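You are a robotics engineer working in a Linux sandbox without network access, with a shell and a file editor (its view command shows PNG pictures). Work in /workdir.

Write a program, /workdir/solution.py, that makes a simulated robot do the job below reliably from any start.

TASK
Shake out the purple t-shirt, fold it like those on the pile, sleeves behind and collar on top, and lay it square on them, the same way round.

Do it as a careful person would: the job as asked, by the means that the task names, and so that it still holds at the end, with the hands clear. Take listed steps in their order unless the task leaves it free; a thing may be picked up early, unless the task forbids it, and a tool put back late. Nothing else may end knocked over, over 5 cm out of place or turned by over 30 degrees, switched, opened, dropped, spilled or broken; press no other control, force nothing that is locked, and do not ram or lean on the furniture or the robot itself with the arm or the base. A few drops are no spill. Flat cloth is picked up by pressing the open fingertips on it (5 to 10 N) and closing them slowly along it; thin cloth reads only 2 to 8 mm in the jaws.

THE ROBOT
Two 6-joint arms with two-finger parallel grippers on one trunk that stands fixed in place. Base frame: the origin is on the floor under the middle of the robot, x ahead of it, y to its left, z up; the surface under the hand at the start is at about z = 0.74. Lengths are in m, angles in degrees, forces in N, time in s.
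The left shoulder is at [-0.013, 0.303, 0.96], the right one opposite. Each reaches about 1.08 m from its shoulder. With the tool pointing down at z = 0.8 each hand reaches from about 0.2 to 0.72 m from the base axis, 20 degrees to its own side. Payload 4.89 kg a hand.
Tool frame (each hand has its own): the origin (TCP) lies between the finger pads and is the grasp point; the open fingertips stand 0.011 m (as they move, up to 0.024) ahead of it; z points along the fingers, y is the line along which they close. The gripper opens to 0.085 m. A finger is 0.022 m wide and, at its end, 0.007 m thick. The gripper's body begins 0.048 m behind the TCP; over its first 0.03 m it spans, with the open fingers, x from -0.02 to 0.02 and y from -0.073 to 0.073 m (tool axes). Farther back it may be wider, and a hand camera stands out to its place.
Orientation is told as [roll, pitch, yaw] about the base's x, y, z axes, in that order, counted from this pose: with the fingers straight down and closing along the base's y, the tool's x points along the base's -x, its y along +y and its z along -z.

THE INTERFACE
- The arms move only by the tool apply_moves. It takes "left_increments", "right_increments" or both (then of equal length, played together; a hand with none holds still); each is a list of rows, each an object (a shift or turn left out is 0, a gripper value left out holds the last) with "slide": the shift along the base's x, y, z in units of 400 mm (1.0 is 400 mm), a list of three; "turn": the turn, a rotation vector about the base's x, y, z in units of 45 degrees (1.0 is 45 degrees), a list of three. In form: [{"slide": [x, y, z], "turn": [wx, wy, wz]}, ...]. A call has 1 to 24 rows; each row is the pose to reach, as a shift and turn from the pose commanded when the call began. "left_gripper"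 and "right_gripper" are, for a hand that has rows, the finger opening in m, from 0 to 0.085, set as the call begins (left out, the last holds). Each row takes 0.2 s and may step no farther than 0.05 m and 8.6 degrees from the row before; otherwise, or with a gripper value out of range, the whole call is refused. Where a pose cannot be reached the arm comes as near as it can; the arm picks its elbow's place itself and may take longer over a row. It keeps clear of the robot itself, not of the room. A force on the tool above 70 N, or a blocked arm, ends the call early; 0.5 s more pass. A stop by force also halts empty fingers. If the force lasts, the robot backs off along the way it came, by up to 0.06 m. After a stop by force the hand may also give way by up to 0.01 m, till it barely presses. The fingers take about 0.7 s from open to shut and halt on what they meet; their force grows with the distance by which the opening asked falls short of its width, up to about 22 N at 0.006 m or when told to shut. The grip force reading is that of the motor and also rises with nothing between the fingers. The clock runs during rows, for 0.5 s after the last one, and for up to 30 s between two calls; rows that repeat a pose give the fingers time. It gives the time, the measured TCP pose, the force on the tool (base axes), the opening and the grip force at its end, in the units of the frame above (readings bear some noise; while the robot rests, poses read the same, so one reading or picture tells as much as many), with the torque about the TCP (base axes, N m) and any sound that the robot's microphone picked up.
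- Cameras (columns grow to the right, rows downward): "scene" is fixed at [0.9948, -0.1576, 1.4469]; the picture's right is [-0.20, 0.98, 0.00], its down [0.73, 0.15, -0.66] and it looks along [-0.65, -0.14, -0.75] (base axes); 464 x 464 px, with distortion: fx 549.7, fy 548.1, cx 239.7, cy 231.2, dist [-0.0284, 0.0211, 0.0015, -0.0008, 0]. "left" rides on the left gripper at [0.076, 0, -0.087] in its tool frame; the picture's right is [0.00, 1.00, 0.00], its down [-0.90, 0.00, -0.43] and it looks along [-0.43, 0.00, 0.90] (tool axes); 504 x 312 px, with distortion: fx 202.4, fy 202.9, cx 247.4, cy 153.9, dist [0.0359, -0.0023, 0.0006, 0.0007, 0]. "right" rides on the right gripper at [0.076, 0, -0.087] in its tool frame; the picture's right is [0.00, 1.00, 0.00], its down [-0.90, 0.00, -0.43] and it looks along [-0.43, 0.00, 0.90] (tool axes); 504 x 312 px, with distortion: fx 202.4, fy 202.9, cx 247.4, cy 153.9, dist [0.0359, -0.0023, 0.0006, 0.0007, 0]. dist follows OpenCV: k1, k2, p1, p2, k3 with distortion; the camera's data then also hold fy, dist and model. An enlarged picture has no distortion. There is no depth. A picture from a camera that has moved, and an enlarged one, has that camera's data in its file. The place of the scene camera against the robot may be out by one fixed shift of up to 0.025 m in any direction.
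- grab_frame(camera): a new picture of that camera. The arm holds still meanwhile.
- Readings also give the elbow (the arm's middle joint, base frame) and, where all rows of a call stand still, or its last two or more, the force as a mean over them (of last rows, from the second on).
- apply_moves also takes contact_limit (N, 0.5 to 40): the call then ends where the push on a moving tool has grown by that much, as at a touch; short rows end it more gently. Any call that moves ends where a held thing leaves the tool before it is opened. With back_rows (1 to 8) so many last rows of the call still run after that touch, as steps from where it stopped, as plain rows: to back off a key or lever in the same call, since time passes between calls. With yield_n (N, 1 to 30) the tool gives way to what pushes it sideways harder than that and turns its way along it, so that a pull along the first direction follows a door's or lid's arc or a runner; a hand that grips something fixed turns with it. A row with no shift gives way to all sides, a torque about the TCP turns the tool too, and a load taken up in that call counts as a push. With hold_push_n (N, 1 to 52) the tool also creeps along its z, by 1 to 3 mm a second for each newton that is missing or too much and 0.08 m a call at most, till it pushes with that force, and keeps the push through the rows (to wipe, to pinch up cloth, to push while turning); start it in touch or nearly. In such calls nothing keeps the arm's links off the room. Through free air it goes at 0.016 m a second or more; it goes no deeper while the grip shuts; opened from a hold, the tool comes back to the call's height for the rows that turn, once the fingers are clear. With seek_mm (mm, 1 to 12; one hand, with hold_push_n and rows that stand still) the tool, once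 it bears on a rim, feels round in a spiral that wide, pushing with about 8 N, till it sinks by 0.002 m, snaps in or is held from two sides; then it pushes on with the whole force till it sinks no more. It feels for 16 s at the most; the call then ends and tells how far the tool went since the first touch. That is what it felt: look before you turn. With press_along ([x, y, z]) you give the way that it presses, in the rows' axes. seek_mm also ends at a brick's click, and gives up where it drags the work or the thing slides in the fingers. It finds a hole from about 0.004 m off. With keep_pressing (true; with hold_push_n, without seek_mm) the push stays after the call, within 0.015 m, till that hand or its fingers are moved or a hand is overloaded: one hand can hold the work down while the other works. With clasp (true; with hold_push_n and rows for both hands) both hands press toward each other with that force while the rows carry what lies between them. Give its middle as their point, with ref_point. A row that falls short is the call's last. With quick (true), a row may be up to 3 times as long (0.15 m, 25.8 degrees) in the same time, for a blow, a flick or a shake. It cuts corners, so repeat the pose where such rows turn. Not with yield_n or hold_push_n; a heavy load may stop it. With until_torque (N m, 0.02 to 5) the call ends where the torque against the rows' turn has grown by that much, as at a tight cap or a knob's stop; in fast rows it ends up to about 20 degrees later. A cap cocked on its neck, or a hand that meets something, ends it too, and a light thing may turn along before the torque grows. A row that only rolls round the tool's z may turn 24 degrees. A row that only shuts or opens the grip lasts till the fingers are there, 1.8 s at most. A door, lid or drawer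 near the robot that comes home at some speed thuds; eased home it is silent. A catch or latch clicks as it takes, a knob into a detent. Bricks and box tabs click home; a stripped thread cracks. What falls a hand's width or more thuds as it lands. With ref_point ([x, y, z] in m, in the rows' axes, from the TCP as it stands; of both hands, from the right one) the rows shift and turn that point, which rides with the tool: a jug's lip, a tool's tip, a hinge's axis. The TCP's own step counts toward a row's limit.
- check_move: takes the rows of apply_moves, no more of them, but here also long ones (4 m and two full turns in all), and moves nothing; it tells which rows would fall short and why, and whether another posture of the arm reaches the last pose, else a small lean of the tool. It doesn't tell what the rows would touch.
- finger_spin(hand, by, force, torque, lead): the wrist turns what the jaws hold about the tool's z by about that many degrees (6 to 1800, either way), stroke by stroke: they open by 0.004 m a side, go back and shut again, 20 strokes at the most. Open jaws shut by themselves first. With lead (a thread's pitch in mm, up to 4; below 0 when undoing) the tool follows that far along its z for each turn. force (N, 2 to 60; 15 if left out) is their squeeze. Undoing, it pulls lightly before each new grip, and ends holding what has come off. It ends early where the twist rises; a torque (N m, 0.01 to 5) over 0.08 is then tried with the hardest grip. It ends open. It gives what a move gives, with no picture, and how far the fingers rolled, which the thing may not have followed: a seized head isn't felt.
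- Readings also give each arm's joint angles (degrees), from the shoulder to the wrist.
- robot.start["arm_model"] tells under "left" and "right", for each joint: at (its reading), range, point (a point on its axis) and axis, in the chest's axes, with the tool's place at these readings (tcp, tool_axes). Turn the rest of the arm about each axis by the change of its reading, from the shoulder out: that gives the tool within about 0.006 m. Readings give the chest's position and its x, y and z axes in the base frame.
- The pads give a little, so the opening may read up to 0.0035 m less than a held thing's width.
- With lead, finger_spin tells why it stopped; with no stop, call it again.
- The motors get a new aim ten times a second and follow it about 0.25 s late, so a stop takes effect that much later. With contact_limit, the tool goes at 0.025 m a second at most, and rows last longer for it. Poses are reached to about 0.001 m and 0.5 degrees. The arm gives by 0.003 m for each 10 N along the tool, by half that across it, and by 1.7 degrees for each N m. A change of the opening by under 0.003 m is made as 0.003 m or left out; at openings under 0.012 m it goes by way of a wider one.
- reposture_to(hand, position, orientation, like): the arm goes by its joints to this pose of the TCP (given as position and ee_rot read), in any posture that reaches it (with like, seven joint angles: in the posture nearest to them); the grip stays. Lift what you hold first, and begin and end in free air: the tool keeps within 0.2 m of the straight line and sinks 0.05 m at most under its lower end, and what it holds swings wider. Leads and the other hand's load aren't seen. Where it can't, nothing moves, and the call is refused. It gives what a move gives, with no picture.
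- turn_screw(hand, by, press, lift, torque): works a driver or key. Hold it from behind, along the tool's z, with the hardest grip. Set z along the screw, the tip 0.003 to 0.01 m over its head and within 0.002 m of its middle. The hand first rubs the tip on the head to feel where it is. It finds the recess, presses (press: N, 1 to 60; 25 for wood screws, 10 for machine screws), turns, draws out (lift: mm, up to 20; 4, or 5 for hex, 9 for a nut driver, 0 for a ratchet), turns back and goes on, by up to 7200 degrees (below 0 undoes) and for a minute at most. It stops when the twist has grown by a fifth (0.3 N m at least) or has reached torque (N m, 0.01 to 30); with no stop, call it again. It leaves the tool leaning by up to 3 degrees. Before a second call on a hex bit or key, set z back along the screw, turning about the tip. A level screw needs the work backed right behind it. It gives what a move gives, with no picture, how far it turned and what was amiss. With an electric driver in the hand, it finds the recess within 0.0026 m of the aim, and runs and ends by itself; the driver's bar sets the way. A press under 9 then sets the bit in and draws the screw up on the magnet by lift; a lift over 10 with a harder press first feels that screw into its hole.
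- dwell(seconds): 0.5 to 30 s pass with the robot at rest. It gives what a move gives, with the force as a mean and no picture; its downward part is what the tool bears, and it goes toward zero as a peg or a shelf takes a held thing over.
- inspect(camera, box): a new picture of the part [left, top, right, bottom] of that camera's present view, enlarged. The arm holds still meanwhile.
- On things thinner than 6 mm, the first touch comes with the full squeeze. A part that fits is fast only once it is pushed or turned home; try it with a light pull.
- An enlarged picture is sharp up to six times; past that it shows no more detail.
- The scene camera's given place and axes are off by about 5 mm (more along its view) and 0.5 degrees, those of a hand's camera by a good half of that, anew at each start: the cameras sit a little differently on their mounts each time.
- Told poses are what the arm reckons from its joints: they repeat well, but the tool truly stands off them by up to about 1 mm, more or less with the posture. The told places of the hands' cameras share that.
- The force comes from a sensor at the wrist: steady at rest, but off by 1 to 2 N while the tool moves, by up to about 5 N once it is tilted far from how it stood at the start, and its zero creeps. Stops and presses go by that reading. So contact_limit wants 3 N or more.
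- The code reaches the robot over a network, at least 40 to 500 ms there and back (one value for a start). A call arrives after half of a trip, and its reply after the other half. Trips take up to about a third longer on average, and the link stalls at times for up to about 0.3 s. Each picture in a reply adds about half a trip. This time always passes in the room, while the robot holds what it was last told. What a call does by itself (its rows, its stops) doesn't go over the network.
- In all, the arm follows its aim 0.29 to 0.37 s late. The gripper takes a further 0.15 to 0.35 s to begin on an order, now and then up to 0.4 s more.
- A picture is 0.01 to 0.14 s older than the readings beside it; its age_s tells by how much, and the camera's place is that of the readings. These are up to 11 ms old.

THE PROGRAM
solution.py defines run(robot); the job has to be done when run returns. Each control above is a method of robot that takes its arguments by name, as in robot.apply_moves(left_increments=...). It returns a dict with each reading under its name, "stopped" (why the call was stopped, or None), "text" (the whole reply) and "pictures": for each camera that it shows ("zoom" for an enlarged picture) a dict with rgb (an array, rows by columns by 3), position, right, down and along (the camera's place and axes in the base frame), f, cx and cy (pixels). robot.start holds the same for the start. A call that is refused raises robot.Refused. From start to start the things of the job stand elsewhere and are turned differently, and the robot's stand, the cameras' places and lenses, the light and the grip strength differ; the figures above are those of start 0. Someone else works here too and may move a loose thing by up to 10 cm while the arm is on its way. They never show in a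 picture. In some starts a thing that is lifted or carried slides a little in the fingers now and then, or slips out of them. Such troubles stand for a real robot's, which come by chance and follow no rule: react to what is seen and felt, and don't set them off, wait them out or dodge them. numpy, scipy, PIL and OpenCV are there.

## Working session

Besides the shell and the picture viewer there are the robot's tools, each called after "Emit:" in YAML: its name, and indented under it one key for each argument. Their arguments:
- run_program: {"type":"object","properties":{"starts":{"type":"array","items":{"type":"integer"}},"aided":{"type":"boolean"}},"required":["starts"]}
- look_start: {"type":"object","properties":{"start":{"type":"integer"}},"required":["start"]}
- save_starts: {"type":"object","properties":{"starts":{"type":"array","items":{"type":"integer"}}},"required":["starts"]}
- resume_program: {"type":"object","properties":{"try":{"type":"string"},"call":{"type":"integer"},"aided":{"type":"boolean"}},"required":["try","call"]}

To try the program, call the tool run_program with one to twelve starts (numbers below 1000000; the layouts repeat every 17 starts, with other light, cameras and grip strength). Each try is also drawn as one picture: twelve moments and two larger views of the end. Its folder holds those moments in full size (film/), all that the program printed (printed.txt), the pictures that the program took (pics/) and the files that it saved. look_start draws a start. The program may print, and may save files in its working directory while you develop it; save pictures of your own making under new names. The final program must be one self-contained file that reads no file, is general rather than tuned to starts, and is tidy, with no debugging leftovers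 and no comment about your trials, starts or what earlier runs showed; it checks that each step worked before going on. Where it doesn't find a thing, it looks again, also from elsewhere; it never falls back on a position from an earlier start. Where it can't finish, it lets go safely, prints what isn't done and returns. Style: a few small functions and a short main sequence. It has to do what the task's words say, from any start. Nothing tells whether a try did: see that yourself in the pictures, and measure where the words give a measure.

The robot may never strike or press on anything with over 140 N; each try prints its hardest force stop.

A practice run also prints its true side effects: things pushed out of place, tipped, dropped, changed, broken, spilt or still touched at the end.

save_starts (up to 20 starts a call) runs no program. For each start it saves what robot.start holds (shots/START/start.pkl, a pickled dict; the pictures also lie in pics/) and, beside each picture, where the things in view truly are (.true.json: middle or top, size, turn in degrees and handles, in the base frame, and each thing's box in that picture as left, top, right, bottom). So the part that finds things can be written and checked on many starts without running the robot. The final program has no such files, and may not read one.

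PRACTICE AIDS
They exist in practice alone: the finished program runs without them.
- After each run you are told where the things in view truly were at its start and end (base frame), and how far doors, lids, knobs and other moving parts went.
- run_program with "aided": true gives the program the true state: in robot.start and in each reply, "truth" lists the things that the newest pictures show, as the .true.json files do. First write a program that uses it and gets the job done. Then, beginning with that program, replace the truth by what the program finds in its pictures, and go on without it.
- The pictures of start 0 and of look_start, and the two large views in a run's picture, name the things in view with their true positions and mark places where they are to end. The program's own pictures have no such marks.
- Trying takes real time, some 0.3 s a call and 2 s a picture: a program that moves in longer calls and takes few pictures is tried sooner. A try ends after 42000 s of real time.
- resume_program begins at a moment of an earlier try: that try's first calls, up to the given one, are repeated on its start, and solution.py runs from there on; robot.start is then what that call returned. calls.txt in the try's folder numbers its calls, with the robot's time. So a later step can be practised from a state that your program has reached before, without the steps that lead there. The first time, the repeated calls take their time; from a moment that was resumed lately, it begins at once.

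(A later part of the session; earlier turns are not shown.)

```bash
cd /workdir; ls; ls dev; wc -l dev/c*.py; cat dev/c1_arms.py
```

```text
__pycache__
dev
keep
pics
runs
shots
solution.py
start0
v
b.py
c1_arms.py
c2_see.py
c3_spread.py
c4_fold.py
col.py
e1.py
e2.py
e3.py
e4.py
e5.py
e6.py
e7.py
fitc.py
fitc2.py
fitc3.py
fitc4.py
geo.py
heaps.py
hook.py
lay.py
lib0.py
lib1.py
lib2.py
mk.py
mk5.py
mock0.py
mock1.py
mock2.py
mocks.sh
ov.py
ov2.py
seq.py
surv.py
t_face.py
t_flat.py
t_hang.py
t_hem.py
t_map.py
t_place.py
t_reach.py
t_rel.py
t_stage.py
t_survey.py
t_tub.py
t_wall.py
t_why.py
t_why2.py
t_why3.py
tb.py
tile.py
tops.py
vs.py
ws.py
x1.py
x2.py
x3.py
x4.py
x5.py
xp.py
  401 dev/c1_arms.py
  197 dev/c2_see.py
  255 dev/c3_spread.py
  188 dev/c4_fold.py
   11 dev/col.py
 1052 total
"""Shakes out the purple t-shirt, folds it like those on the pile and lays it on them.

Points are (x, y) in the base frame and heights count from the table top. A hand's pose is
[x, y, height, lean x, lean y, yaw] of its fingertips; the lean is the way its top is tipped.
"""
import itertools
import re
from types import SimpleNamespace

import cv2
import numpy as np
from scipy import ndimage, optimize
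from scipy.spatial.transform import Rotation

TABLE = 0.74
TIP = 0.023
TRAVEL_HEIGHT = 0.16
SIDE = {"left": 1, "right": -1}
BASE = {hand: np.array([0.06, 0.42 * side, 0.96 - TABLE]) for hand, side in SIDE.items()}
PARK = {hand: np.array([0.44, 0.44 * side, 0.30, 0, 0, 0]) for hand, side in SIDE.items()}
DOWN = np.diag([-1.0, 1.0, -1.0])
CELL = 0.002
GRID = np.stack(np.meshgrid(np.arange(0, 1.4, CELL), np.arange(-1.1, 1.0, CELL), indexing="ij"), -1)
RANDOM = np.random.default_rng(0)

PILE_HEIGHT, PILE_SIZE = 0.042, np.array([0.189, 0.229])
HALF_WIDTH, LENGTH = 0.161, 0.446
LAST_START, LAST_LAY = 850, 1150


class Unfinished(Exception):
    """The job cannot go on."""


class Spoiled(Unfinished):
    """The shirt has to be shaken out anew."""


# ---------------------------------------------------------------- plane geometry

def norm(v):
    return np.linalg.norm(v, axis=-1)


def unit(v):
    return v / (norm(v)[..., None] + 1e-12)


def angle(v):
    return np.degrees(np.arctan2(v[..., 1], v[..., 0]))


def heading(degrees):
    return np.stack([np.cos(np.radians(degrees)), np.sin(np.radians(degrees))], -1)


def left_of(v):
    return np.stack([-v[..., 1], v[..., 0]], -1)


def wrap(degrees, period=360):
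    return (degrees + period / 2) % period - period / 2


def above(value, limit):
    return np.maximum(value - limit, 0)


def at(image, points):
    """Values of an image over GRID at these points."""
    index = np.rint((points[..., :2] - GRID[0, 0]) / CELL).astype(int)
    return image[index[..., 0].clip(0, image.shape[0] - 1), index[..., 1].clip(0, image.shape[1] - 1)]


def level(relief, point):
    """The height of what cloth at this point lies on: the table or the pile."""
    return PILE_HEIGHT * (at(relief, point) == PILE_HEIGHT)


def mirrored(points):
    return np.vstack([points, np.multiply(points, [-1, 1])])


class Frame:
    """Axes on the table: y runs along a direction, x to the left of it."""

    def __init__(self, origin, degrees):
        self.origin, self.angle = np.asarray(origin, float), float(degrees)
        self.y = heading(self.angle)
        self.x = left_of(self.y)

    def world(self, points):
        return self.origin + np.asarray(points) @ [self.x, self.y]

    def local(self, points):
        return (points - self.origin) @ np.transpose([self.x, self.y])


# ---------------------------------------------------------------- a model of the arms

BALLS = np.array([35, 50, 50, 55, 40, 60, 60, 50, 50, 60, 60, 60, 60, 60, 90, 90, 68, 68, 68, 85, 85]) / 1000
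OWN_ARM_GAP = np.array([0.15, 0.17, 0.18, 0.19, 0.15, 0.19, 0.15])
HULL = np.array([[a * x, b * y, z] for a in (1, -1) for b in (1, -1)
                 for x, y, z in ((0.012, 0.035, -0.035), (0.02, 0.06, -0.07), (0.04, 0.04, -0.12))]
                + [[0.10, y, z] for y in (0.025, -0.025) for z in (-0.095, -0.13)])
LEANS = np.array([p for p in itertools.product(np.arange(-67.5, 68, 7.5), repeat=2) if np.hypot(*p) <= 70])
LEAN_CHANGE = norm(LEANS[:, None] - LEANS) ** 2 / 60


def tool_axes(poses):
    poses = np.atleast_2d(poses)
    lean = Rotation.from_rotvec(np.c_[-poses[:, 4], poses[:, 3], np.zeros(len(poses))], degrees=True)
    return (lean * Rotation.from_euler("z", poses[:, 5:], degrees=True)).as_matrix() @ DOWN


def arm_at(hand, poses):
    """Centres of the BALLS that cover the arm, how far it is stretched, and its last joint's angle."""
    poses, side, base = np.atleast_2d(poses), SIDE[hand], BASE[hand]
    axes, tip = tool_axes(poses), poses[:, :3]
    x, z = axes[:, :, 0], axes[:, :, 2]
    wrist3 = tip - (TIP + 0.242) * z
    swing = angle(wrist3 - base) + side * np.degrees(np.arcsin(np.minimum(0.134 / norm((wrist3 - base)[:, :2]), 1)))
    across = np.c_[-left_of(heading(swing)), np.zeros(len(poses))]
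    link = unit(np.cross(across, z))
    wrist2 = wrist3 - 0.1 * link
    wrist1 = wrist2 - 0.134 * side * across
    span, ahead = norm(wrist1 - base), unit(wrist1 - base)
    foot = np.clip((0.425 ** 2 - 0.392 ** 2 + span ** 2) / (2 * span), 0, 0.425)[:, None]
    elbow = base + foot * ahead + np.sqrt(0.425 ** 2 - foot ** 2) * np.cross(across, ahead)
    balls = [tip - k * z for k in (0.04, 0.09, 0.145, 0.205)] + [tip - 0.11 * z + 0.076 * x, wrist3, wrist2]
    balls += [wrist3 - 0.035 * z, wrist2 - 0.035 * link, (wrist1 + wrist2) / 2]
    balls += [wrist1 + k * (elbow - wrist1) for k in np.linspace(0, 1, 5)]
    balls += [elbow + k * (base - elbow) + 0.138 * side * across for k in np.linspace(0, 1, 5)] + [base + 0 * tip]
    roll = np.degrees(np.arctan2((np.cross(x, link) * z).sum(1), -(x * link).sum(1)))
    rough = swing - poses[:, 5]
    return np.stack(balls, 1), span, rough + wrap(roll - rough)


def distances(a, b):
    return np.sqrt(above((a ** 2).sum(-1)[..., None] + (b ** 2).sum(-1)[..., None, :] - 2 * a @ b.swapaxes(-1, -2), 0))


def trouble(hand, poses, relief):
    """By how much each pose is out of reach or too near the room or the robot's body; and the arm's balls."""
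    shape, poses = poses.shape[:-1], poses.reshape(-1, 6)
    balls, span, roll = arm_at(hand, poses)
    hull = poses[:, None, :3] + HULL @ tool_axes(poses).swapaxes(1, 2)
    total = above(span, 0.80) + above(abs(roll), 166) / 500 + above(at(relief, poses), poses[:, 2])
    total += above(at(relief, hull) + 0.012, hull[..., 2]).max(1)
    total += above(at(relief, balls[:, 5:11]) + 0.08, balls[:, 5:11, 2]).max(1)
    total += above(OWN_ARM_GAP, distances(balls[:, :7], balls[:, 16:]).min(2)).max(1)
    total += above(0.15, norm(balls[:, :11, :2])).max(1)
    return total.reshape(shape), balls.reshape(*shape, -1, 3)


def clash(balls, others, margin):
    """By how much two arms are nearer to each other than the margin."""
    return above(margin + BALLS[:, None] + BALLS, distances(balls, others)).max((-1, -2))


def within_reach(hand, poses):
    poses = np.array(poses, float)
    poses[:, :2] -= 1.2 * above(arm_at(hand, poses)[1], 0.807)[:, None] * unit(poses[:, :2] - BASE[hand][:2])
    return poses


def rows_between(start, end, step, turn):
    change = end - start
    count = np.ceil(max(norm(change[:, :3]).max() / step, norm(change[:, 3:]).max() / turn, 1))
    return list(np.linspace(start, end, int(count) + 1)[1:])


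def plan_travel(start, goal, relief):
    """A route of poses for both hands that keeps them high and the arms apart, and how tight it gets."""
    def raised(poses):
        return np.maximum(poses, [-np.inf, -np.inf, TRAVEL_HEIGHT, -np.inf, -np.inf, -np.inf])

    def rated(stations):
        route = np.array([start, raised(start), *raised(stations), raised(goal), goal])
        rows = np.vstack([rows_between(a, b, 0.04, 8) for a, b in zip(route, route[1:])])
        (left, left_balls), (right, right_balls) = (trouble(hand, rows[:, i], relief) for i, hand in enumerate(SIDE))
        tight = clash(left_balls, right_balls, 0.08)
        cost = len(rows) + 1e4 * np.sum(tight ** 2 + left ** 2 + right ** 2) + np.sum(above(norm(stations[..., 3:5]), 45) ** 2)
        return SimpleNamespace(route=route, tight=tight.max(), cost=cost,
                               clear=tight.max() <= max(tight[0], tight[-1], 0.02) and max(left + right) < 0.03)

    best = rated(np.empty((0, 2, 6)))
    if not best.clear:
        stops = np.array([start, list(PARK.values()), goal])
        orders = [[0, 0, 0], [0, 0, 1], [0, 1, 1], [1, 1, 1], [0, 1, 2], [1, 1, 2], [1, 2, 2], [2, 2, 2]]
        routes = [rated(np.stack([stops[a, 0], stops[b, 1]], 1)) for a in orders for b in orders]
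        best = min(routes + [rated(np.linspace(start, goal, 5)[1:-1])], key=lambda option: option.cost)
        for _ in range(0 if best.clear else 250):
            change = RANDOM.normal(size=(3, 2, 6)) * [0.06, 0.06, 0.06, 12, 12, 20] * (RANDOM.random((3, 2, 1)) < 0.3)
            best = min(best, rated(best.route[2:-2] + change), key=lambda option: option.cost)
    return best


def lean_choices(hand, closing, way, relief):
    """All poses along a way of [x, y, height, wished lean, turn], by [way round, waypoint, lean], with their cost."""
    swing = angle(way[0, :2] - BASE[hand][:2])
    yaws = swing + wrap(closing + np.array([-90, 90]) - swing)
    poses = np.tile(way[:, None], (2, 1, len(LEANS), 1))
    poses[..., 3:5] = (LEANS @ np.stack([heading(yaws), heading(yaws + 90)], 1))[:, None]
    poses[..., 5] += yaws[:, None, None]
    bad, balls = trouble(hand, poses, relief)
    cost = norm(poses[..., 3:5] - way[:, None, 3:5]) ** 2 / 60
    cost[:, 0] += np.where(LEANS[:, 1] == 0, 0.02 * abs(yaws - swing)[:, None], np.inf)
    return SimpleNamespace(poses=poses, bad=bad, balls=balls, cost=cost)


def smoothest(choices, others):
    """The path through the choices that changes its lean least and keeps clear of the other arm's balls."""
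    bad = choices.bad + sum(clash(choices.balls, balls[:, None], 0.035) for balls in others)
    cost = choices.cost + 6000 * bad
    total, links = cost[:, 0], []
    for row in cost.swapaxes(0, 1)[1:]:
        step = total[:, None] + LEAN_CHANGE
        links.append(step.argmin(2))
        total = step.min(2) + row
    way_round, *leans = np.unravel_index(total.argmin(), total.shape)
    for link in links[::-1]:
        leans.insert(0, link[way_round, leans[0]])
    index = way_round, np.arange(len(leans)), leans
    return SimpleNamespace(cost=total.min(), poses=choices.poses[index], balls=choices.balls[index], trouble=bad[index].max())


def plan_paths(closings, ways, relief):
    """Paths for one hand or both, each planned in turn round the other."""
    choices = {hand: lean_choices(hand, closings[hand], np.array(way, float), relief) for hand, way in ways.items()}
    parked = [arm_at(hand, PARK[hand])[0] for hand in SIDE if hand not in ways]
    paths = {}
    for hand in list(ways) * (2 * len(ways) - 1):
        paths[hand] = smoothest(choices[hand], parked + [path.balls for other, path in paths.items() if other != hand])
    return paths


def waypoint(point, height, lean=(0, 0), turn=0):
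    return [*point, height, *lean, turn]


def line_turn(left, right):
    """How far the line from the right hand to the left one is turned from the arms' most open stance."""
    middle = (left + right) / 2
    return wrap(angle(left - right) - angle(unit(BASE["left"][:2] - middle) - unit(BASE["right"][:2] - middle)))


def plan_pinch(hand, spot, inward, bite, relief):
    """The line along which to close the fingers at a spot: inward over the cloth's edge if the arm allows it."""
    turns = np.array([0, 20, -20, 40, -40, 65, -65, 90])
    leans = np.unique(LEANS)
    costs = []
    for closing in angle(inward) + turns:
        yaw = wrap(closing - 90 - angle(spot - BASE[hand][:2]), 180) + angle(spot - BASE[hand][:2])
        poses = np.array([waypoint(spot, level(relief, spot), lean * heading(y), y)
                          for y in (yaw, yaw - 180, yaw + 180) for lean in leans])
        costs.append((6000 * trouble(hand, poses, relief)[0] + norm(poses[:, 3:5]) ** 2 / 200).min())
    cost, askew = min(zip(costs + abs(turns) / 4, turns))
    shift = heading(angle(inward) + askew) * np.cos(np.radians(askew)) * bite / 2
    return SimpleNamespace(closing=angle(inward) + askew, askew=askew, spot=spot, shift=shift, held=spot + shift, cost=cost)


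def plan_carry(spots, routes, relief, bite=0.04):
    """The best way to pinch at spots [(point, inward)] and follow one of routes(pinches), or None."""
    best = None
    for hands in itertools.permutations(SIDE, len(spots)):
        pinches = {hand: plan_pinch(hand, *spot, bite, relief) for hand, spot in zip(hands, spots)}
        crossed = len(hands) == 2 and abs(line_turn(pinches["left"].spot, pinches["right"].spot)) > 105
        if crossed or max(pinch.cost for pinch in pinches.values()) > 120:
            continue
        for extra, ways, *note in routes(pinches):
            if best and extra > best.cost:
                break
            ways = {hand: [waypoint(pinch.spot, level(relief, pinch.spot)), *way] for (hand, pinch), way in zip(pinches.items(), ways)}
            paths = plan_paths({hand: pinch.closing for hand, pinch in pinches.items()}, ways, relief)
            cost = extra + sum(paths[hand].cost + pinches[hand].cost for hand in hands)
            if max(path.trouble for path in paths.values()) < 0.012 and (best is None or cost < best.cost):
                best = SimpleNamespace(cost=cost, pinches=pinches, bite=bite, note=note,
                                       paths={hand: path.poses for hand, path in paths.items()})
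    return best


# ---------------------------------------------------------------- moving the arms

class Arms:
    def __init__(self, robot):
        self.robot, self.reading, self.relief = robot, robot.start, np.zeros((1, 1))
        self.yaw = {hand: robot.start[hand + "_ee_rot"][2] for hand in SIDE}

    def pose(self, hand):
        axes = Rotation.from_euler("xyz", self.reading[hand + "_ee_rot"], degrees=True).as_matrix() @ DOWN
        tip = self.reading[hand + "_position"] + TIP * axes[:, 2] - [0, 0, TABLE]
        lean = -unit(axes[:2, 2]) * np.degrees(np.arccos(np.clip(-axes[2, 2], -1, 1)))
        yaw = angle((tool_axes(np.r_[tip, lean, 0])[0] @ DOWN).T @ axes[:, 1]) - 90
        return np.r_[tip, lean, self.yaw[hand] + wrap(yaw - self.yaw[hand])]

    def holding(self, hands):
        return all(0.0008 < self.reading[hand + "_gripper_width"] < 0.028 for hand in hands)

    def play(self, rows, opening=None, **options):
        """One call with rows of poses, the first being the present one; gives the number of rows that ran."""
        for hand, poses in rows.items():
            axes = tool_axes(poses)
            tcp = poses[:, :3] - TIP * axes[:, :, 2]
            turns = Rotation.from_matrix(axes @ axes[0].T).as_rotvec(degrees=True) / 45
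            options[hand + "_increments"] = [{"slide": slide.tolist(), "turn": turn.tolist()}
                                             for slide, turn in zip((tcp[1:] - tcp[0]) / 0.4, turns[1:])]
            if opening is not None:
                options[hand + "_gripper"] = opening
        self.reading = self.robot.apply_moves(**options)
        short = re.search(r"(?:as the arm can:|stopped in) row (\d+)", self.reading["text"])
        done = min(int(short[1]), len(poses) - 1) if short else len(poses) - 1
        self.yaw.update({hand: poses[done, 5] for hand, poses in rows.items()})
        return done

    def go(self, paths, step=0.045, wait=0, settle=1, **options):
        """Moves the hands together through their paths' poses; tells whether nothing stopped them."""
        goals = np.array([within_reach(hand, path) for hand, path in paths.items()]).swapaxes(0, 1)
        goals, turn = list(goals) + [goals[-1]] * settle, 20 if options.get("quick") else 7
        for _ in range(8):
            rows, reached = [np.array([self.pose(hand) for hand in paths])] * (1 + wait), []
            for goal in goals:
                rows += rows_between(rows[-1], goal, step, turn)
                reached.append(len(rows) - 1)
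            done = self.play(dict(zip(paths, np.swapaxes(rows[:25], 0, 1))), **options)
            skipped = done < len(rows[1:25])
            goals, wait = [goal for goal, row in zip(goals, reached) if row > done][skipped and done not in reached:], 0
            if self.reading["stopped"] or not goals:
                break
        return not self.reading["stopped"]

    def miss(self, goals):
        return max(norm(self.pose(hand)[:3] - goal[:3]) for hand, goal in goals.items())

    def travel(self, goals, opening=None):
        """Takes empty hands to their goals; a hand without a goal parks."""
        goals = {hand: within_reach(hand, [goal])[0] for hand, goal in goals.items()}
        for attempt in range(4):
            ends = {**PARK, **(goals if attempt != 2 else {})}
            way = plan_travel(np.array([self.pose(hand) for hand in SIDE]), np.array(list(ends.values())), self.relief)
            pace = dict(step=0.11, quick=True) if way.tight < 0.03 and attempt == 0 else dict(step=0.04)
            self.go(dict(zip(SIDE, way.route[1:].swapaxes(0, 1))), opening=opening, **pace)
            if self.miss({**PARK, **goals}) < 0.03 and (not goals or self.miss(goals) < 0.01):
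                return True
        return False

    def press(self, poses, opening, thickness, force):
        """Sets the open fingertips down on cloth that lies up to this high; tells whether they bear on it."""
        def over(height):
            return {hand: pose + [0, 0, height + 0.011 * np.sin(np.radians(norm(pose[3:5]))), 0, 0, 0] for hand, pose in poses.items()}

        if not self.travel(over(0.115), opening):
            return False
        unloaded = {hand: self.reading[hand + "_ft_force"][2] for hand in poses}
        self.go({hand: [pose] for hand, pose in over(thickness + 0.006).items()}, step=0.03, settle=0)
        for _ in range(4):
            self.go({hand: [self.pose(hand)] for hand in poses}, settle=2 + int(thickness / 0.006),
                    hold_push_n=force, press_along=[0, 0, -1])
            if all(self.reading[hand + "_ft_force"][2] - unloaded[hand] > 0.45 * force for hand in poses):
                return True
        return False

    def pinch(self, plan, thickness, force):
        """Presses, then sweeps the outer finger over the cloth's edge to the inner one."""
        if not self.press({hand: path[0] for hand, path in plan.paths.items()}, plan.bite, thickness, force):
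            return False
        paths = {hand: self.pose(hand) + np.outer([0.5, 1], np.r_[pinch.shift, 0, 0, 0, 0])
                 for hand, pinch in plan.pinches.items()}
        self.go(paths, wait=1, opening=0, hold_push_n=force, press_along=[0, 0, -1])
        return self.holding(paths)

    def release(self, plan, stroke):
        """Opens the fingers and rises, first stroking the pinched fold flat along their closing line."""
        self.go({hand: [self.pose(hand)] for hand in plan.paths}, settle=0, opening=plan.bite)
        paths = {}
        for hand, path in plan.paths.items():
            along = heading(plan.pinches[hand].closing + path[-1, 5] - path[0, 5])
            rises = 0.004 + 0.03 * np.sin(np.radians(norm(path[-1, 3:5]))), 0.095
            paths[hand] = self.pose(hand) + [np.r_[stroke * along, rise, 0, 0, 0] for rise in rises]
        self.go(paths, step=0.03, settle=0)

    def carry(self, plan, thickness=0.0, force=7, stroke=0.0, shake_at=None, slow_from=None):
        """Pinches, follows the plan and lets go; tells whether the cloth was held all the way."""
        def follow(index, **options):
            return self.go({hand: path[index] for hand, path in plan.paths.items()}, **options)

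        if plan is None:
            return False
        held = self.pinch(plan, thickness, force)
        if held and shake_at:
            held = (follow(slice(1, shake_at + 1), settle=0)
                    and follow(shake_at + np.array([1, 1, 0, 0, 1, 1, 0, 0]), step=0.14, settle=0, quick=True)
                    and follow(slice(shake_at + 2, None), wait=5))
        elif held and slow_from:
            held = follow(slice(1, slow_from), step=0.035) and follow(slice(slow_from, None), step=0.02, wait=2)
        elif held:
            held = follow(slice(1, None), step=0.035)
        if not held and max(self.pose(hand)[2] for hand in plan.paths) > 0.17:
            follow(slice(-2, None))
        self.release(plan, stroke * held)
        return held
```

```bash
cd /workdir; cat dev/c4_fold.py
```

```text
# ---------------------------------------------------------------- folding

FOLD_LINE, FOLDED_LENGTH = 0.091, 0.235


def plan_fold(table, spots, target, bite):
    """Turns the cloth at the spots over in an arc. target(held point) gives its end, top, last height and last lean.
    A hand that closed askew turns to the mirrored angle on the way, as the cloth in it does."""
    def arc(pinch, share):
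        start, (end, top, height, lean) = pinch.held, target(pinch.held)
        return [waypoint(start + k * (end - start), 0.004 + k * height + top * (1 - abs(2 * k - 1) ** 1.5),
                         k * lean * unit(end - start), -k * share * pinch.askew) for k in np.arange(1, 7) / 6]

    def routes(pinches):
        for share in (2, 1, 0) if any(pinch.askew for pinch in pinches.values()) else (2,):
            yield 150 * (2 - share), [arc(pinch, share) for pinch in pinches.values()]

    return plan_carry(spots, routes, table.relief, bite)


def follow(arms, table, cloth, frame, side):
    """Looks at the shirt again and finds its frame by the part of the outline that was left alone."""
    still = frame.local(cloth.outline[::4])
    still = still[side * still[:, 0] < 0.04]
    now = table.find_shirt(arms, frame.world([0, LENGTH / 2]), 0.008)
    shifts = [0, now.points.mean(0) - cloth.points.mean(0)]
    frames = [fit(now, Frame(frame.origin + shift, frame.angle), still) for shift in shifts]
    frame = min(frames, key=lambda found: abs(gaps(now, found, still)).mean())
    if abs(gaps(now, frame, still)).mean() > 0.008:
        raise Spoiled("the shirt slid out of shape")
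    return now, frame


def flap_spot(cloth, frame, side, zone):
    """Where to take hold of a side's hem corner or sleeve, and how far that part sticks out over the fold line."""
    points = frame.local(cloth.outline) * [side, 1]
    points = points[points[:, 1] < 0.14] if zone == "hem" else points[points[:, 1] >= 0.22]
    excess = points[:, 0].max() - FOLD_LINE
    if zone == "hem":
        points = points[points[:, 0] > FOLD_LINE + 0.5 * excess] if excess > 0 else points
        return points[np.argmax(points @ [1, -0.7])] + [-0.01, 0.012], excess
    return points[points[:, 0] > FOLD_LINE + excess - 0.012].mean(0) - [0.01, 0], excess


def plan_side_fold(table, frame, side, spots, layer=0, bite=0.03, aside=0.0):
    """Turns the cloth at these spots, given as if on the left side, over that side's fold line.
    The spots are moved aside, away from the shirt's tips, by this much."""
    def target(point):
        x, y = frame.local(point) * [side, 1]
        mirror, top = 2 * FOLD_LINE - x, 0.7 * (x - FOLD_LINE)
        if y < 0.2:
            return frame.world([side * min(mirror + 0.01, 0.06), 0.012 + aside]), max(top, 0.03), 0.014, 10
        slack, reach, least = (0.018, 0.06, 0.03) if len(spots) == 2 else (0.002, 0.03, 0.075)
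        return frame.world([side * min(mirror + slack, reach), y]), max(top, least), 0.024 + 0.01 * layer, 30

    spots = [(x, y + aside) if y < 0.2 else (x - 0.6 * aside, y) for x, y in spots]
    plan = plan_fold(table, [(frame.world([side * x, y]), -side * frame.x) for x, y in spots], target, bite)
    if plan and (len(spots) == 1 or plan.cost < 280):
        return plan


def fold_sides(arms, table, cloth, frame):
    """Folds both sides with their sleeves onto the back; gives what is seen then, and the frame."""
    for layer, side in enumerate(sorted((1, -1), key=lambda side: side * frame.x @ table.frame.y)):
        bite = 0.03
        for zones in (["hem", "sleeve"], ["sleeve"], ["hem"], ["sleeve"], ["hem"]):
            spots, excesses = zip(*[flap_spot(cloth, frame, side, zone) for zone in zones])
            plans = (plan_side_fold(table, frame, side, spots, layer, bite, aside) for aside in (0, 0.02, 0.04)[:5 - 2 * len(zones)])
            plan = next(filter(None, plans), None) if min(excesses) > 0.02 else None
            if plan:
                bite = bite if arms.carry(plan, stroke=0.02) else 0.042
                cloth, frame = follow(arms, table, cloth, frame, side)
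        if max(flap_spot(cloth, frame, side, zone)[1] for zone in ("hem", "sleeve")) > 0.035:
            raise Spoiled("a side would not stay folded in")
    return cloth, frame


def strip_frame(cloth, frame):
    """The frame of a shirt whose sides are folded in, from the middles of its two ends."""
    x, y = frame.local(cloth.points).T
    ends = [frame.world([np.percentile(x[abs(y - y.min() - place) < 0.03], [2, 98]).mean(), y.min() + place]) for place in (0.06, 0.34)]
    frame = Frame(ends[0], angle(ends[1] - ends[0]))
    return Frame(frame.world([0, np.percentile(frame.local(cloth.points)[:, 1], 1) - 0.004]), frame.angle)


def plan_half_fold(table, frame, spots, length):
    def target(point):
        x, y = frame.local(point)
        return frame.world([x, 2 * (length - FOLDED_LENGTH) - 0.014 - y]), 0.135, 0.03, 30

    return plan_fold(table, [(frame.world(spot), frame.y) for spot in spots], target, 0.036)


def fold_in_half(arms, table, cloth, frame):
    """Brings the hem over toward the shoulders; gives what is seen then, and the frame."""
    for depth in (0.012, 0.018, 0.024, 0.032):
        frame = strip_frame(cloth, frame)
        x, y = frame.local(cloth.points).T
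        edges = np.percentile(x[y < 0.035], [99, 1])
        plans = (plan_half_fold(table, frame, [[place, y[abs(x - place) < 0.008].min() + depth] for place in places], y.max())
                 for places in (edges - [0.016, -0.016], edges - [0.008, -0.008]))
        held = arms.carry(next(filter(None, plans), None), thickness=0.004, force=8, stroke=0.025)
        cloth = table.find_shirt(arms, frame.world([0, LENGTH * (0.72 if held else 0.5)]), 0.014)
        length = np.ptp(frame.local(cloth.outline)[:, 1])
        if length < 0.28:
            return cloth, frame
        if length < np.ptp(y) - 0.04:
            break
    raise Spoiled("the shirt could not be folded in half")


# ---------------------------------------------------------------- laying it on the pile

STACK_BITE, STACK_STROKE = 0.05, 0.04
DRAW_ON = (0.25, 0.165, 10), (0.19, 0.13, 20), (0.11, 0.10, 30), (0.05, 0.08, 20), (0, 0.067, 0)


def plan_stacking(table, package, size):
    """Lifts the folded shirt by the middle of its fold, turns it over and draws it onto the pile over its far edge."""
    def routes(pinches):
        pile, (pinch,) = table.pile, pinches.values()
        y = package.local(pinch.held)[1]
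        top, least = size[1] / 2 - y + PILE_HEIGHT + 0.03, wrap(pile.angle + 180 - package.angle - 2 * pinch.askew)
        lifted, over = package.world([0, y + 0.1]), pile.world([0, y + DRAW_ON[0][0] + 0.01])
        for turn in (least, least - 360 * np.sign(least)):
            way = [waypoint(package.world([0, y + ahead]), height) for ahead, height in ((0.03, 0.07), (0.07, 0.18), (0.1, top))]
            way += [waypoint(lifted + k * (over - lifted), top, turn=k * turn) for k in (1 / 3, 2 / 3, 1)]
            way += [waypoint(pile.world([0, y + ahead]), height, -lean * pile.y, turn) for ahead, height, lean in DRAW_ON]
            yield abs(turn) / 4, [way]

    return plan_carry([(package.world([0, STACK_BITE / 2 - 0.006 - size[1] / 2]), package.y)], routes, table.relief, STACK_BITE)


def faults(table, cloth):
    """How the shirt on the pile falls short of neat; each measure reaches 1 at its limit."""
    package, size = rectangle(cloth, table.pile.angle)
    edges = np.percentile(table.pile.local(cloth.points), [0.7, 99.3], axis=0) * [[-1], [1]]
    emblem = cloth.emblem[at(cloth.gap, cloth.emblem) < -0.008]
    x, y = package.local(emblem.mean(0)) if len(emblem) else (1, 1)
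    pink = ~grown(~(cloth.view.pink & cloth.view.seen), 0.004) & (norm(GRID - table.pile_at) < 0.26)
    return {"of another size": abs(size - table.pile_size - 0.006).max() / 0.023,
            "off the pile's edges": max(abs(edges - table.pile_size / 2 - 0.003).max(), cloth.gap[pink].max(initial=0)) / 0.022,
            "askew": abs(wrap(package.angle - table.pile.angle)) / 8,
            "ragged": max((1 - cloth.area / size.prod()) / 0.07, (abs(package.local(cloth.outline)) - size / 2).max() / 0.02),
            "not showing its front": max(abs(x) / 0.022, abs(y + 0.04) / 0.04, 0.0027 / (len(emblem) * CELL ** 2 + 1e-6))}


def stack(arms, table, cloth, frame):
    """Turns the folded shirt over onto the pile, and checks how it lies there."""
    table.find_pile(arms)
    for _ in range(3):
        package, size = rectangle(cloth, frame.angle)
        if shows_print(cloth) or abs(size - table.pile_size - [0.004, 0]).max() > 0.032:
            raise Spoiled("the folded shirt is not of the pile's shape")
        if arms.carry(plan_stacking(table, package, size), thickness=0.014, force=12, stroke=STACK_STROKE, slow_from=7):
            cloth = table.find_shirt(arms, table.pile_at, PILE_HEIGHT + 0.01, height=0.36)
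            wrong = [fault for fault, measure in faults(table, cloth).items() if measure > 1]
            if wrong:
                raise Spoiled("the shirt on the pile is " + " and ".join(wrong))
            return
        cloth = table.find_shirt(arms, package.origin, 0.014)
    raise Spoiled("the folded shirt could not be laid on the pile")


def fold_and_stack(arms, table):
    """Does the whole job, starting over from the shaking out where a step has spoilt the shirt."""
    table.folding_places, table.used = {side: folding_places(table, side) for side in (1, -1)}, []
    while True:
        try:
            cloth, frame = shake_out(arms, table)
            cloth, frame = fold_sides(arms, table, cloth, frame)
            cloth, frame = fold_in_half(arms, table, cloth, frame)
            return stack(arms, table, cloth, frame)
        except Spoiled as reason:
            if arms.reading["clock"] > LAST_START:
                raise
            print("Starting over:", reason)


def run(robot):
    arms = Arms(robot)
    try:
        fold_and_stack(arms, Table(arms))
    except (Unfinished, robot.Refused) as reason:
        print("Not done:", reason)
    arms.travel({}, opening=0.085)
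```

```bash
cd /workdir; cat dev/c2_see.py
```

```text
# ---------------------------------------------------------------- seeing

def overhead(picture, height):
    """A picture redrawn over GRID as if all in it lay at this height, with the table's colour made white."""
    ray = np.dstack([GRID, np.full(GRID.shape[:2], TABLE + height)]) - picture["position"]
    depth = np.maximum(ray @ picture["along"], 1e-3)
    x, y = np.clip(ray @ picture["right"] / depth, -2, 2), np.clip(ray @ picture["down"] / depth, -2, 2)
    k1, k2, p1, p2, k3 = picture.get("dist", np.zeros(5))
    r2 = x * x + y * y
    radial = 1 + r2 * (k1 + r2 * (k2 + r2 * k3))
    column = picture["f"] * (x * radial + 2 * p1 * x * y + p2 * (r2 + 2 * x * x)) + picture["cx"]
    row = picture.get("fy", picture["f"]) * (y * radial + p1 * (r2 + 2 * y * y) + 2 * p2 * x * y) + picture["cy"]
    rgb = np.asarray(picture["rgb"], np.float32)
    inside = (r2 < 4) & (column > 1) & (row > 1) & (column < rgb.shape[1] - 2) & (row < rgb.shape[0] - 2)
    seen = inside & ((y < 0.13) | (abs(x) < 0.30) & (y < 0.62))
    light = rgb[rgb.sum(2) >= np.percentile(rgb.sum(2), 75)]
    rgb = cv2.remap(rgb / np.median(light, 0), column.astype(np.float32), row.astype(np.float32), cv2.INTER_LINEAR)
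    red, green, blue = cv2.GaussianBlur(rgb * inside[..., None], (0, 0), 0.8).transpose(2, 0, 1)
    total = red + green + blue + 0.2
    return SimpleNamespace(
        picture=picture, seen=seen, light=np.log(total),
        purple=((blue - green) / total > 0.075) & (blue > red),
        pink=((red - green) / total > 0.075) & (blue > green) & (red > blue),
        orange=((red - blue) / total > 0.13) & (green > blue))


def largest(mask):
    labels, _ = ndimage.label(mask)
    return labels == 1 + np.argmax(np.bincount(labels.ravel(), minlength=2)[1:])


def grown(mask, reach):
    return cv2.distanceTransform(np.uint8(~mask), cv2.DIST_L2, 5) * CELL <= reach


def signed_gap(mask):
    outside, inside = (cv2.distanceTransform(np.uint8(m), cv2.DIST_L2, 5) for m in (~mask, mask))
    return CELL * np.where(mask, 0.5 - inside, outside - 0.5)


def garment(view, colour):
    """The largest patch of a colour together with its orange print, or None."""
    core = largest(~grown(~grown(colour, 0.003), 0.005))
    core = grown(core, 0.003)
    if core.sum() * CELL ** 2 < 0.005:
        return None
    hull = cv2.fillConvexPoly(np.zeros(core.shape, np.uint8), cv2.convexHull(cv2.findNonZero(np.uint8(core))), 1) > 0
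    emblem = view.orange & grown(hull, 0.006)
    mask = core | grown(emblem, 0.012) & ~grown(~grown(core | emblem, 0.012), 0.012)
    mask = ndimage.binary_fill_holes(largest(mask))
    edge = max(cv2.findContours(np.uint8(mask), cv2.RETR_EXTERNAL, cv2.CHAIN_APPROX_NONE)[0], key=len)
    corners = cv2.approxPolyDP(edge, 2.5, True)[:, 0]
    return SimpleNamespace(
        view=view, mask=mask, points=GRID[mask], emblem=GRID[emblem & mask], area=mask.sum() * CELL ** 2,
        outline=GRID[edge[:, 0, 1], edge[:, 0, 0]], corners=GRID[corners[:, 1], corners[:, 0]],
        gap=signed_gap(mask), whole=view.seen[grown(mask, 0.008)].all())


def photograph(arms, centre, facing=None, height=0.48):
    """A picture of the table round a point, from the hand that is nearest to it."""
    hand = min(SIDE, key=lambda h: norm(centre - BASE[h][:2]))
    out = unit(centre - BASE[hand][:2])
    ahead = out if facing is None else facing
    poses = np.array([waypoint(centre - 0.05 * ahead - back * out, height, 5 * ahead - 100 * back * out,
                               angle(out) + wrap(angle(ahead) - angle(out))) for back in np.arange(0, 0.4, 0.01)])
    arms.travel({hand: poses[np.argmin(trouble(hand, poses, arms.relief)[0])]}, opening=0.085)
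    return arms.robot.grab_frame(camera=hand)["pictures"][hand]


def find(arms, colour, centre, level, height=0.48):
    """The garment of this colour, seen whole. Looks again from elsewhere where it is cut off or missing."""
    places = [centre + offset for offset in ([0, 0.3], [0, -0.3], [0.2, 0], [-0.2, 0])]
    cloth, facing = None, None
    for attempt in range(7):
        view = overhead(photograph(arms, centre, facing, height), level)
        cloth = garment(view, getattr(view, colour) & view.seen)
        if cloth and (cloth.whole or attempt >= 2):
            return cloth
        if cloth:
            centre, size, turn = cv2.minAreaRect(np.float32(cloth.outline))
            centre, height = np.array(centre), height + 0.04
            out = angle(centre - min(BASE.values(), key=lambda base: norm(centre - base[:2]))[:2])
            facing = heading(out + wrap(turn + 90 * (size[0] > size[1]) - out, 180))
        elif places:
            centre = places.pop(0)
    raise Unfinished(f"the {colour} shirt was not found")


def shows_print(cloth):
    return len(cloth.emblem) * CELL ** 2 > 0.002


def rectangle(cloth, collar):
    """The frame at the middle of a folded shirt, with y roughly at the collar's angle, and its size."""
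    def bounds(degrees):
        return np.percentile(Frame([0, 0], degrees).local(cloth.points[::3]), [1.5, 98.5], axis=0)

    turn = min(collar + np.arange(-45, 45, 1.0), key=lambda degrees: np.ptp(bounds(degrees), axis=0).prod())
    return Frame(Frame([0, 0], turn).world(bounds(turn).mean(0)), turn), np.ptp(bounds(turn), axis=0) / 0.97


# ---------------------------------------------------------------- the table and what stands on it

def table_edge(view, centre):
    """The table's frame: origin on its front edge, y inward. The edge is the strongest step down in brightness."""
    clear = view.seen & ~grown(view.purple | view.pink, 0.015)
    inward = angle(centre) + np.arange(-70, 70, 1.0)
    depths, along = np.arange(0.04, 0.5, 0.004), np.arange(-0.28, 0.281, 0.01)
    ahead = heading(inward)[:, None, None]
    lines = centre - depths[:, None, None] * ahead + along[:, None] * left_of(ahead)
    near, far = lines - 0.006 * ahead, lines + 0.006 * ahead
    step = np.clip(at(view.light, far) - at(view.light, near), -0.4, 0.4) * at(clear, near) * at(clear, far)
    i, j = np.unravel_index(step.mean(2).argmax(), step.shape[:2])
    return Frame(centre - depths[j] * heading(inward[i]), inward[i])


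def wall_depth(view, frame):
    """How far in the table meets the wall: a dark seam along it."""
    depths, along = np.arange(0.45, 0.9, 0.004), np.arange(-0.35, 0.351, 0.01)
    lines = frame.world(np.stack(np.broadcast_arrays(along, depths[:, None]), -1))
    sides = [lines - 0.02 * frame.y, lines + 0.02 * frame.y]
    dip = np.minimum(*[at(view.light, side) for side in sides]) - at(view.light, lines)
    return depths[(np.clip(dip, -0.05, 0.05) * at(view.seen, sides[0]) * at(view.seen, sides[1])).sum(1).argmax()]


def find_tub(picture, where):
    """The cells under the washing tub, found by its thin bright rim."""
    view = overhead(picture, 0.083)
    light = cv2.GaussianBlur(view.light, (0, 0), 1.0)
    ridge = np.max([light - np.maximum(np.roll(light, step, (0, 1)), np.roll(light, np.negative(step), (0, 1)))
                    for step in ((5, 0), (0, 5), (4, 4), (4, -4))], axis=0)
    ridge = np.float32(np.clip(ridge, 0, 0.06) * (where & ~grown(~view.seen, 0.015)))[::2, ::2]
    patch = np.stack(np.meshgrid(*[np.arange(-46, 47) * 2 * CELL] * 2, indexing="ij"), -1)

    def beyond_rim(frame, points):
        corner = abs(frame.local(points)) - [0.098, 0.093]
        return norm(above(corner, 0)) + np.minimum(corner.max(-1), 0) - 0.032

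    best = (0.018, None)
    for degrees in range(0, 180, 3):
        rim = np.float32(abs(beyond_rim(Frame([0, 0], degrees), patch)) < 0.003)
        score = cv2.filter2D(ridge, -1, rim / rim.sum(), borderType=cv2.BORDER_CONSTANT)
        if score.max() > best[0]:
            best = score.max(), Frame(GRID[::2, ::2][np.unravel_index(score.argmax(), score.shape)], degrees)
    return best[0], beyond_rim(best[1], GRID) < 0.025 if best[1] else np.zeros(GRID.shape[:2], bool)


class Table:
    """relief: the height of what stands at each cell; crowding: how far a cell lies outside the free top."""

    def __init__(self, arms):
        views = [overhead(picture, 0.03) for picture in arms.robot.start["pictures"].values()]
        near = (norm(GRID) > 0.35) & (norm(GRID) < 1.1)
        heap = max((largest(view.purple & near) for view in views), key=np.sum)
        shirt = self.find_shirt(arms, GRID[heap].mean(0) if heap.any() else np.array([0.65, 0]), 0.01)
        self.frame = table_edge(shirt.view, self.shirt_at)
        self.read([photograph(arms, self.frame.world([across, 0.28]), self.frame.y) for across in (0.22, 0, -0.22)])
        self.find_pile(arms)

    def read(self, pictures):
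        views = [overhead(picture, 0) for picture in pictures]
        across, depth = self.frame.local(GRID).transpose(2, 0, 1)
        wall = np.median([wall_depth(view, self.frame) for view in views])
        self.top = (depth > 0) & (depth < wall) & (abs(across) < 0.65)
        seen = np.any([view.seen for view in views], axis=0)
        shirt = grown(np.any([largest(view.purple) for view in views], axis=0), 0.02)
        pink = np.any([view.pink & view.seen for view in views], axis=0) & self.top & (depth > 0.02) & ~shirt
        pile = largest(~grown(~pink, 0.014))
        self.pile_at = GRID[pile].mean(0) if pile.any() else self.frame.origin
        self.fixed = np.where(depth > 0, 0.0, np.where(GRID[..., 0] < 0.2, 0.06, -0.3))
        self.fixed[self.top & (~seen & (depth > 0.2) | grown(pink & ~grown(pile, 0.08), 0.015))] = 0.06
        plain = self.top & (depth > 0.03) & ~grown(pink, 0.025) & ~shirt
        self.fixed[max((find_tub(picture, plain) for picture in pictures), key=lambda tub: tub[0])[1]] = 0.09
        self.fixed[(depth > wall - 0.02) | (across > np.where(depth > -0.1, 0.58, 0.5))] = 1.0
        self.top &= (abs(across) < 0.45) & (depth > 0.025)

    def find_pile(self, arms):
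        cloth = find(arms, "pink", self.pile_at, PILE_HEIGHT - 0.012, height=0.36)
        if not shows_print(cloth):
            raise Unfinished("it could not be seen which way round the pile lies")
        frame, self.pile_size = rectangle(cloth, angle(cloth.points.mean(0) - cloth.emblem.mean(0)))
        self.set_pile(arms, frame)

    def find_shirt(self, arms, centre, level, height=0.48):
        cloth = find(arms, "purple", centre, level, height)
        self.shirt_at = cloth.points.mean(0)
        return cloth

    def set_pile(self, arms, frame):
        self.pile, self.pile_at = frame, frame.origin
        under = (abs(frame.local(GRID)) < PILE_SIZE / 2).all(-1)
        self.relief = arms.relief = np.where(under, PILE_HEIGHT, self.fixed)
        free = self.top & ~grown(self.relief > 0, 0.025) & ~grown(self.relief > 0.05, 0.03) & ~grown(self.relief > 0.5, 0.07)
        self.crowding = cv2.distanceTransform(np.uint8(~free), cv2.DIST_L2, 5) * CELL
        self.spots = GRID[::8, ::8][self.crowding[::8, ::8] < 0.02]
```

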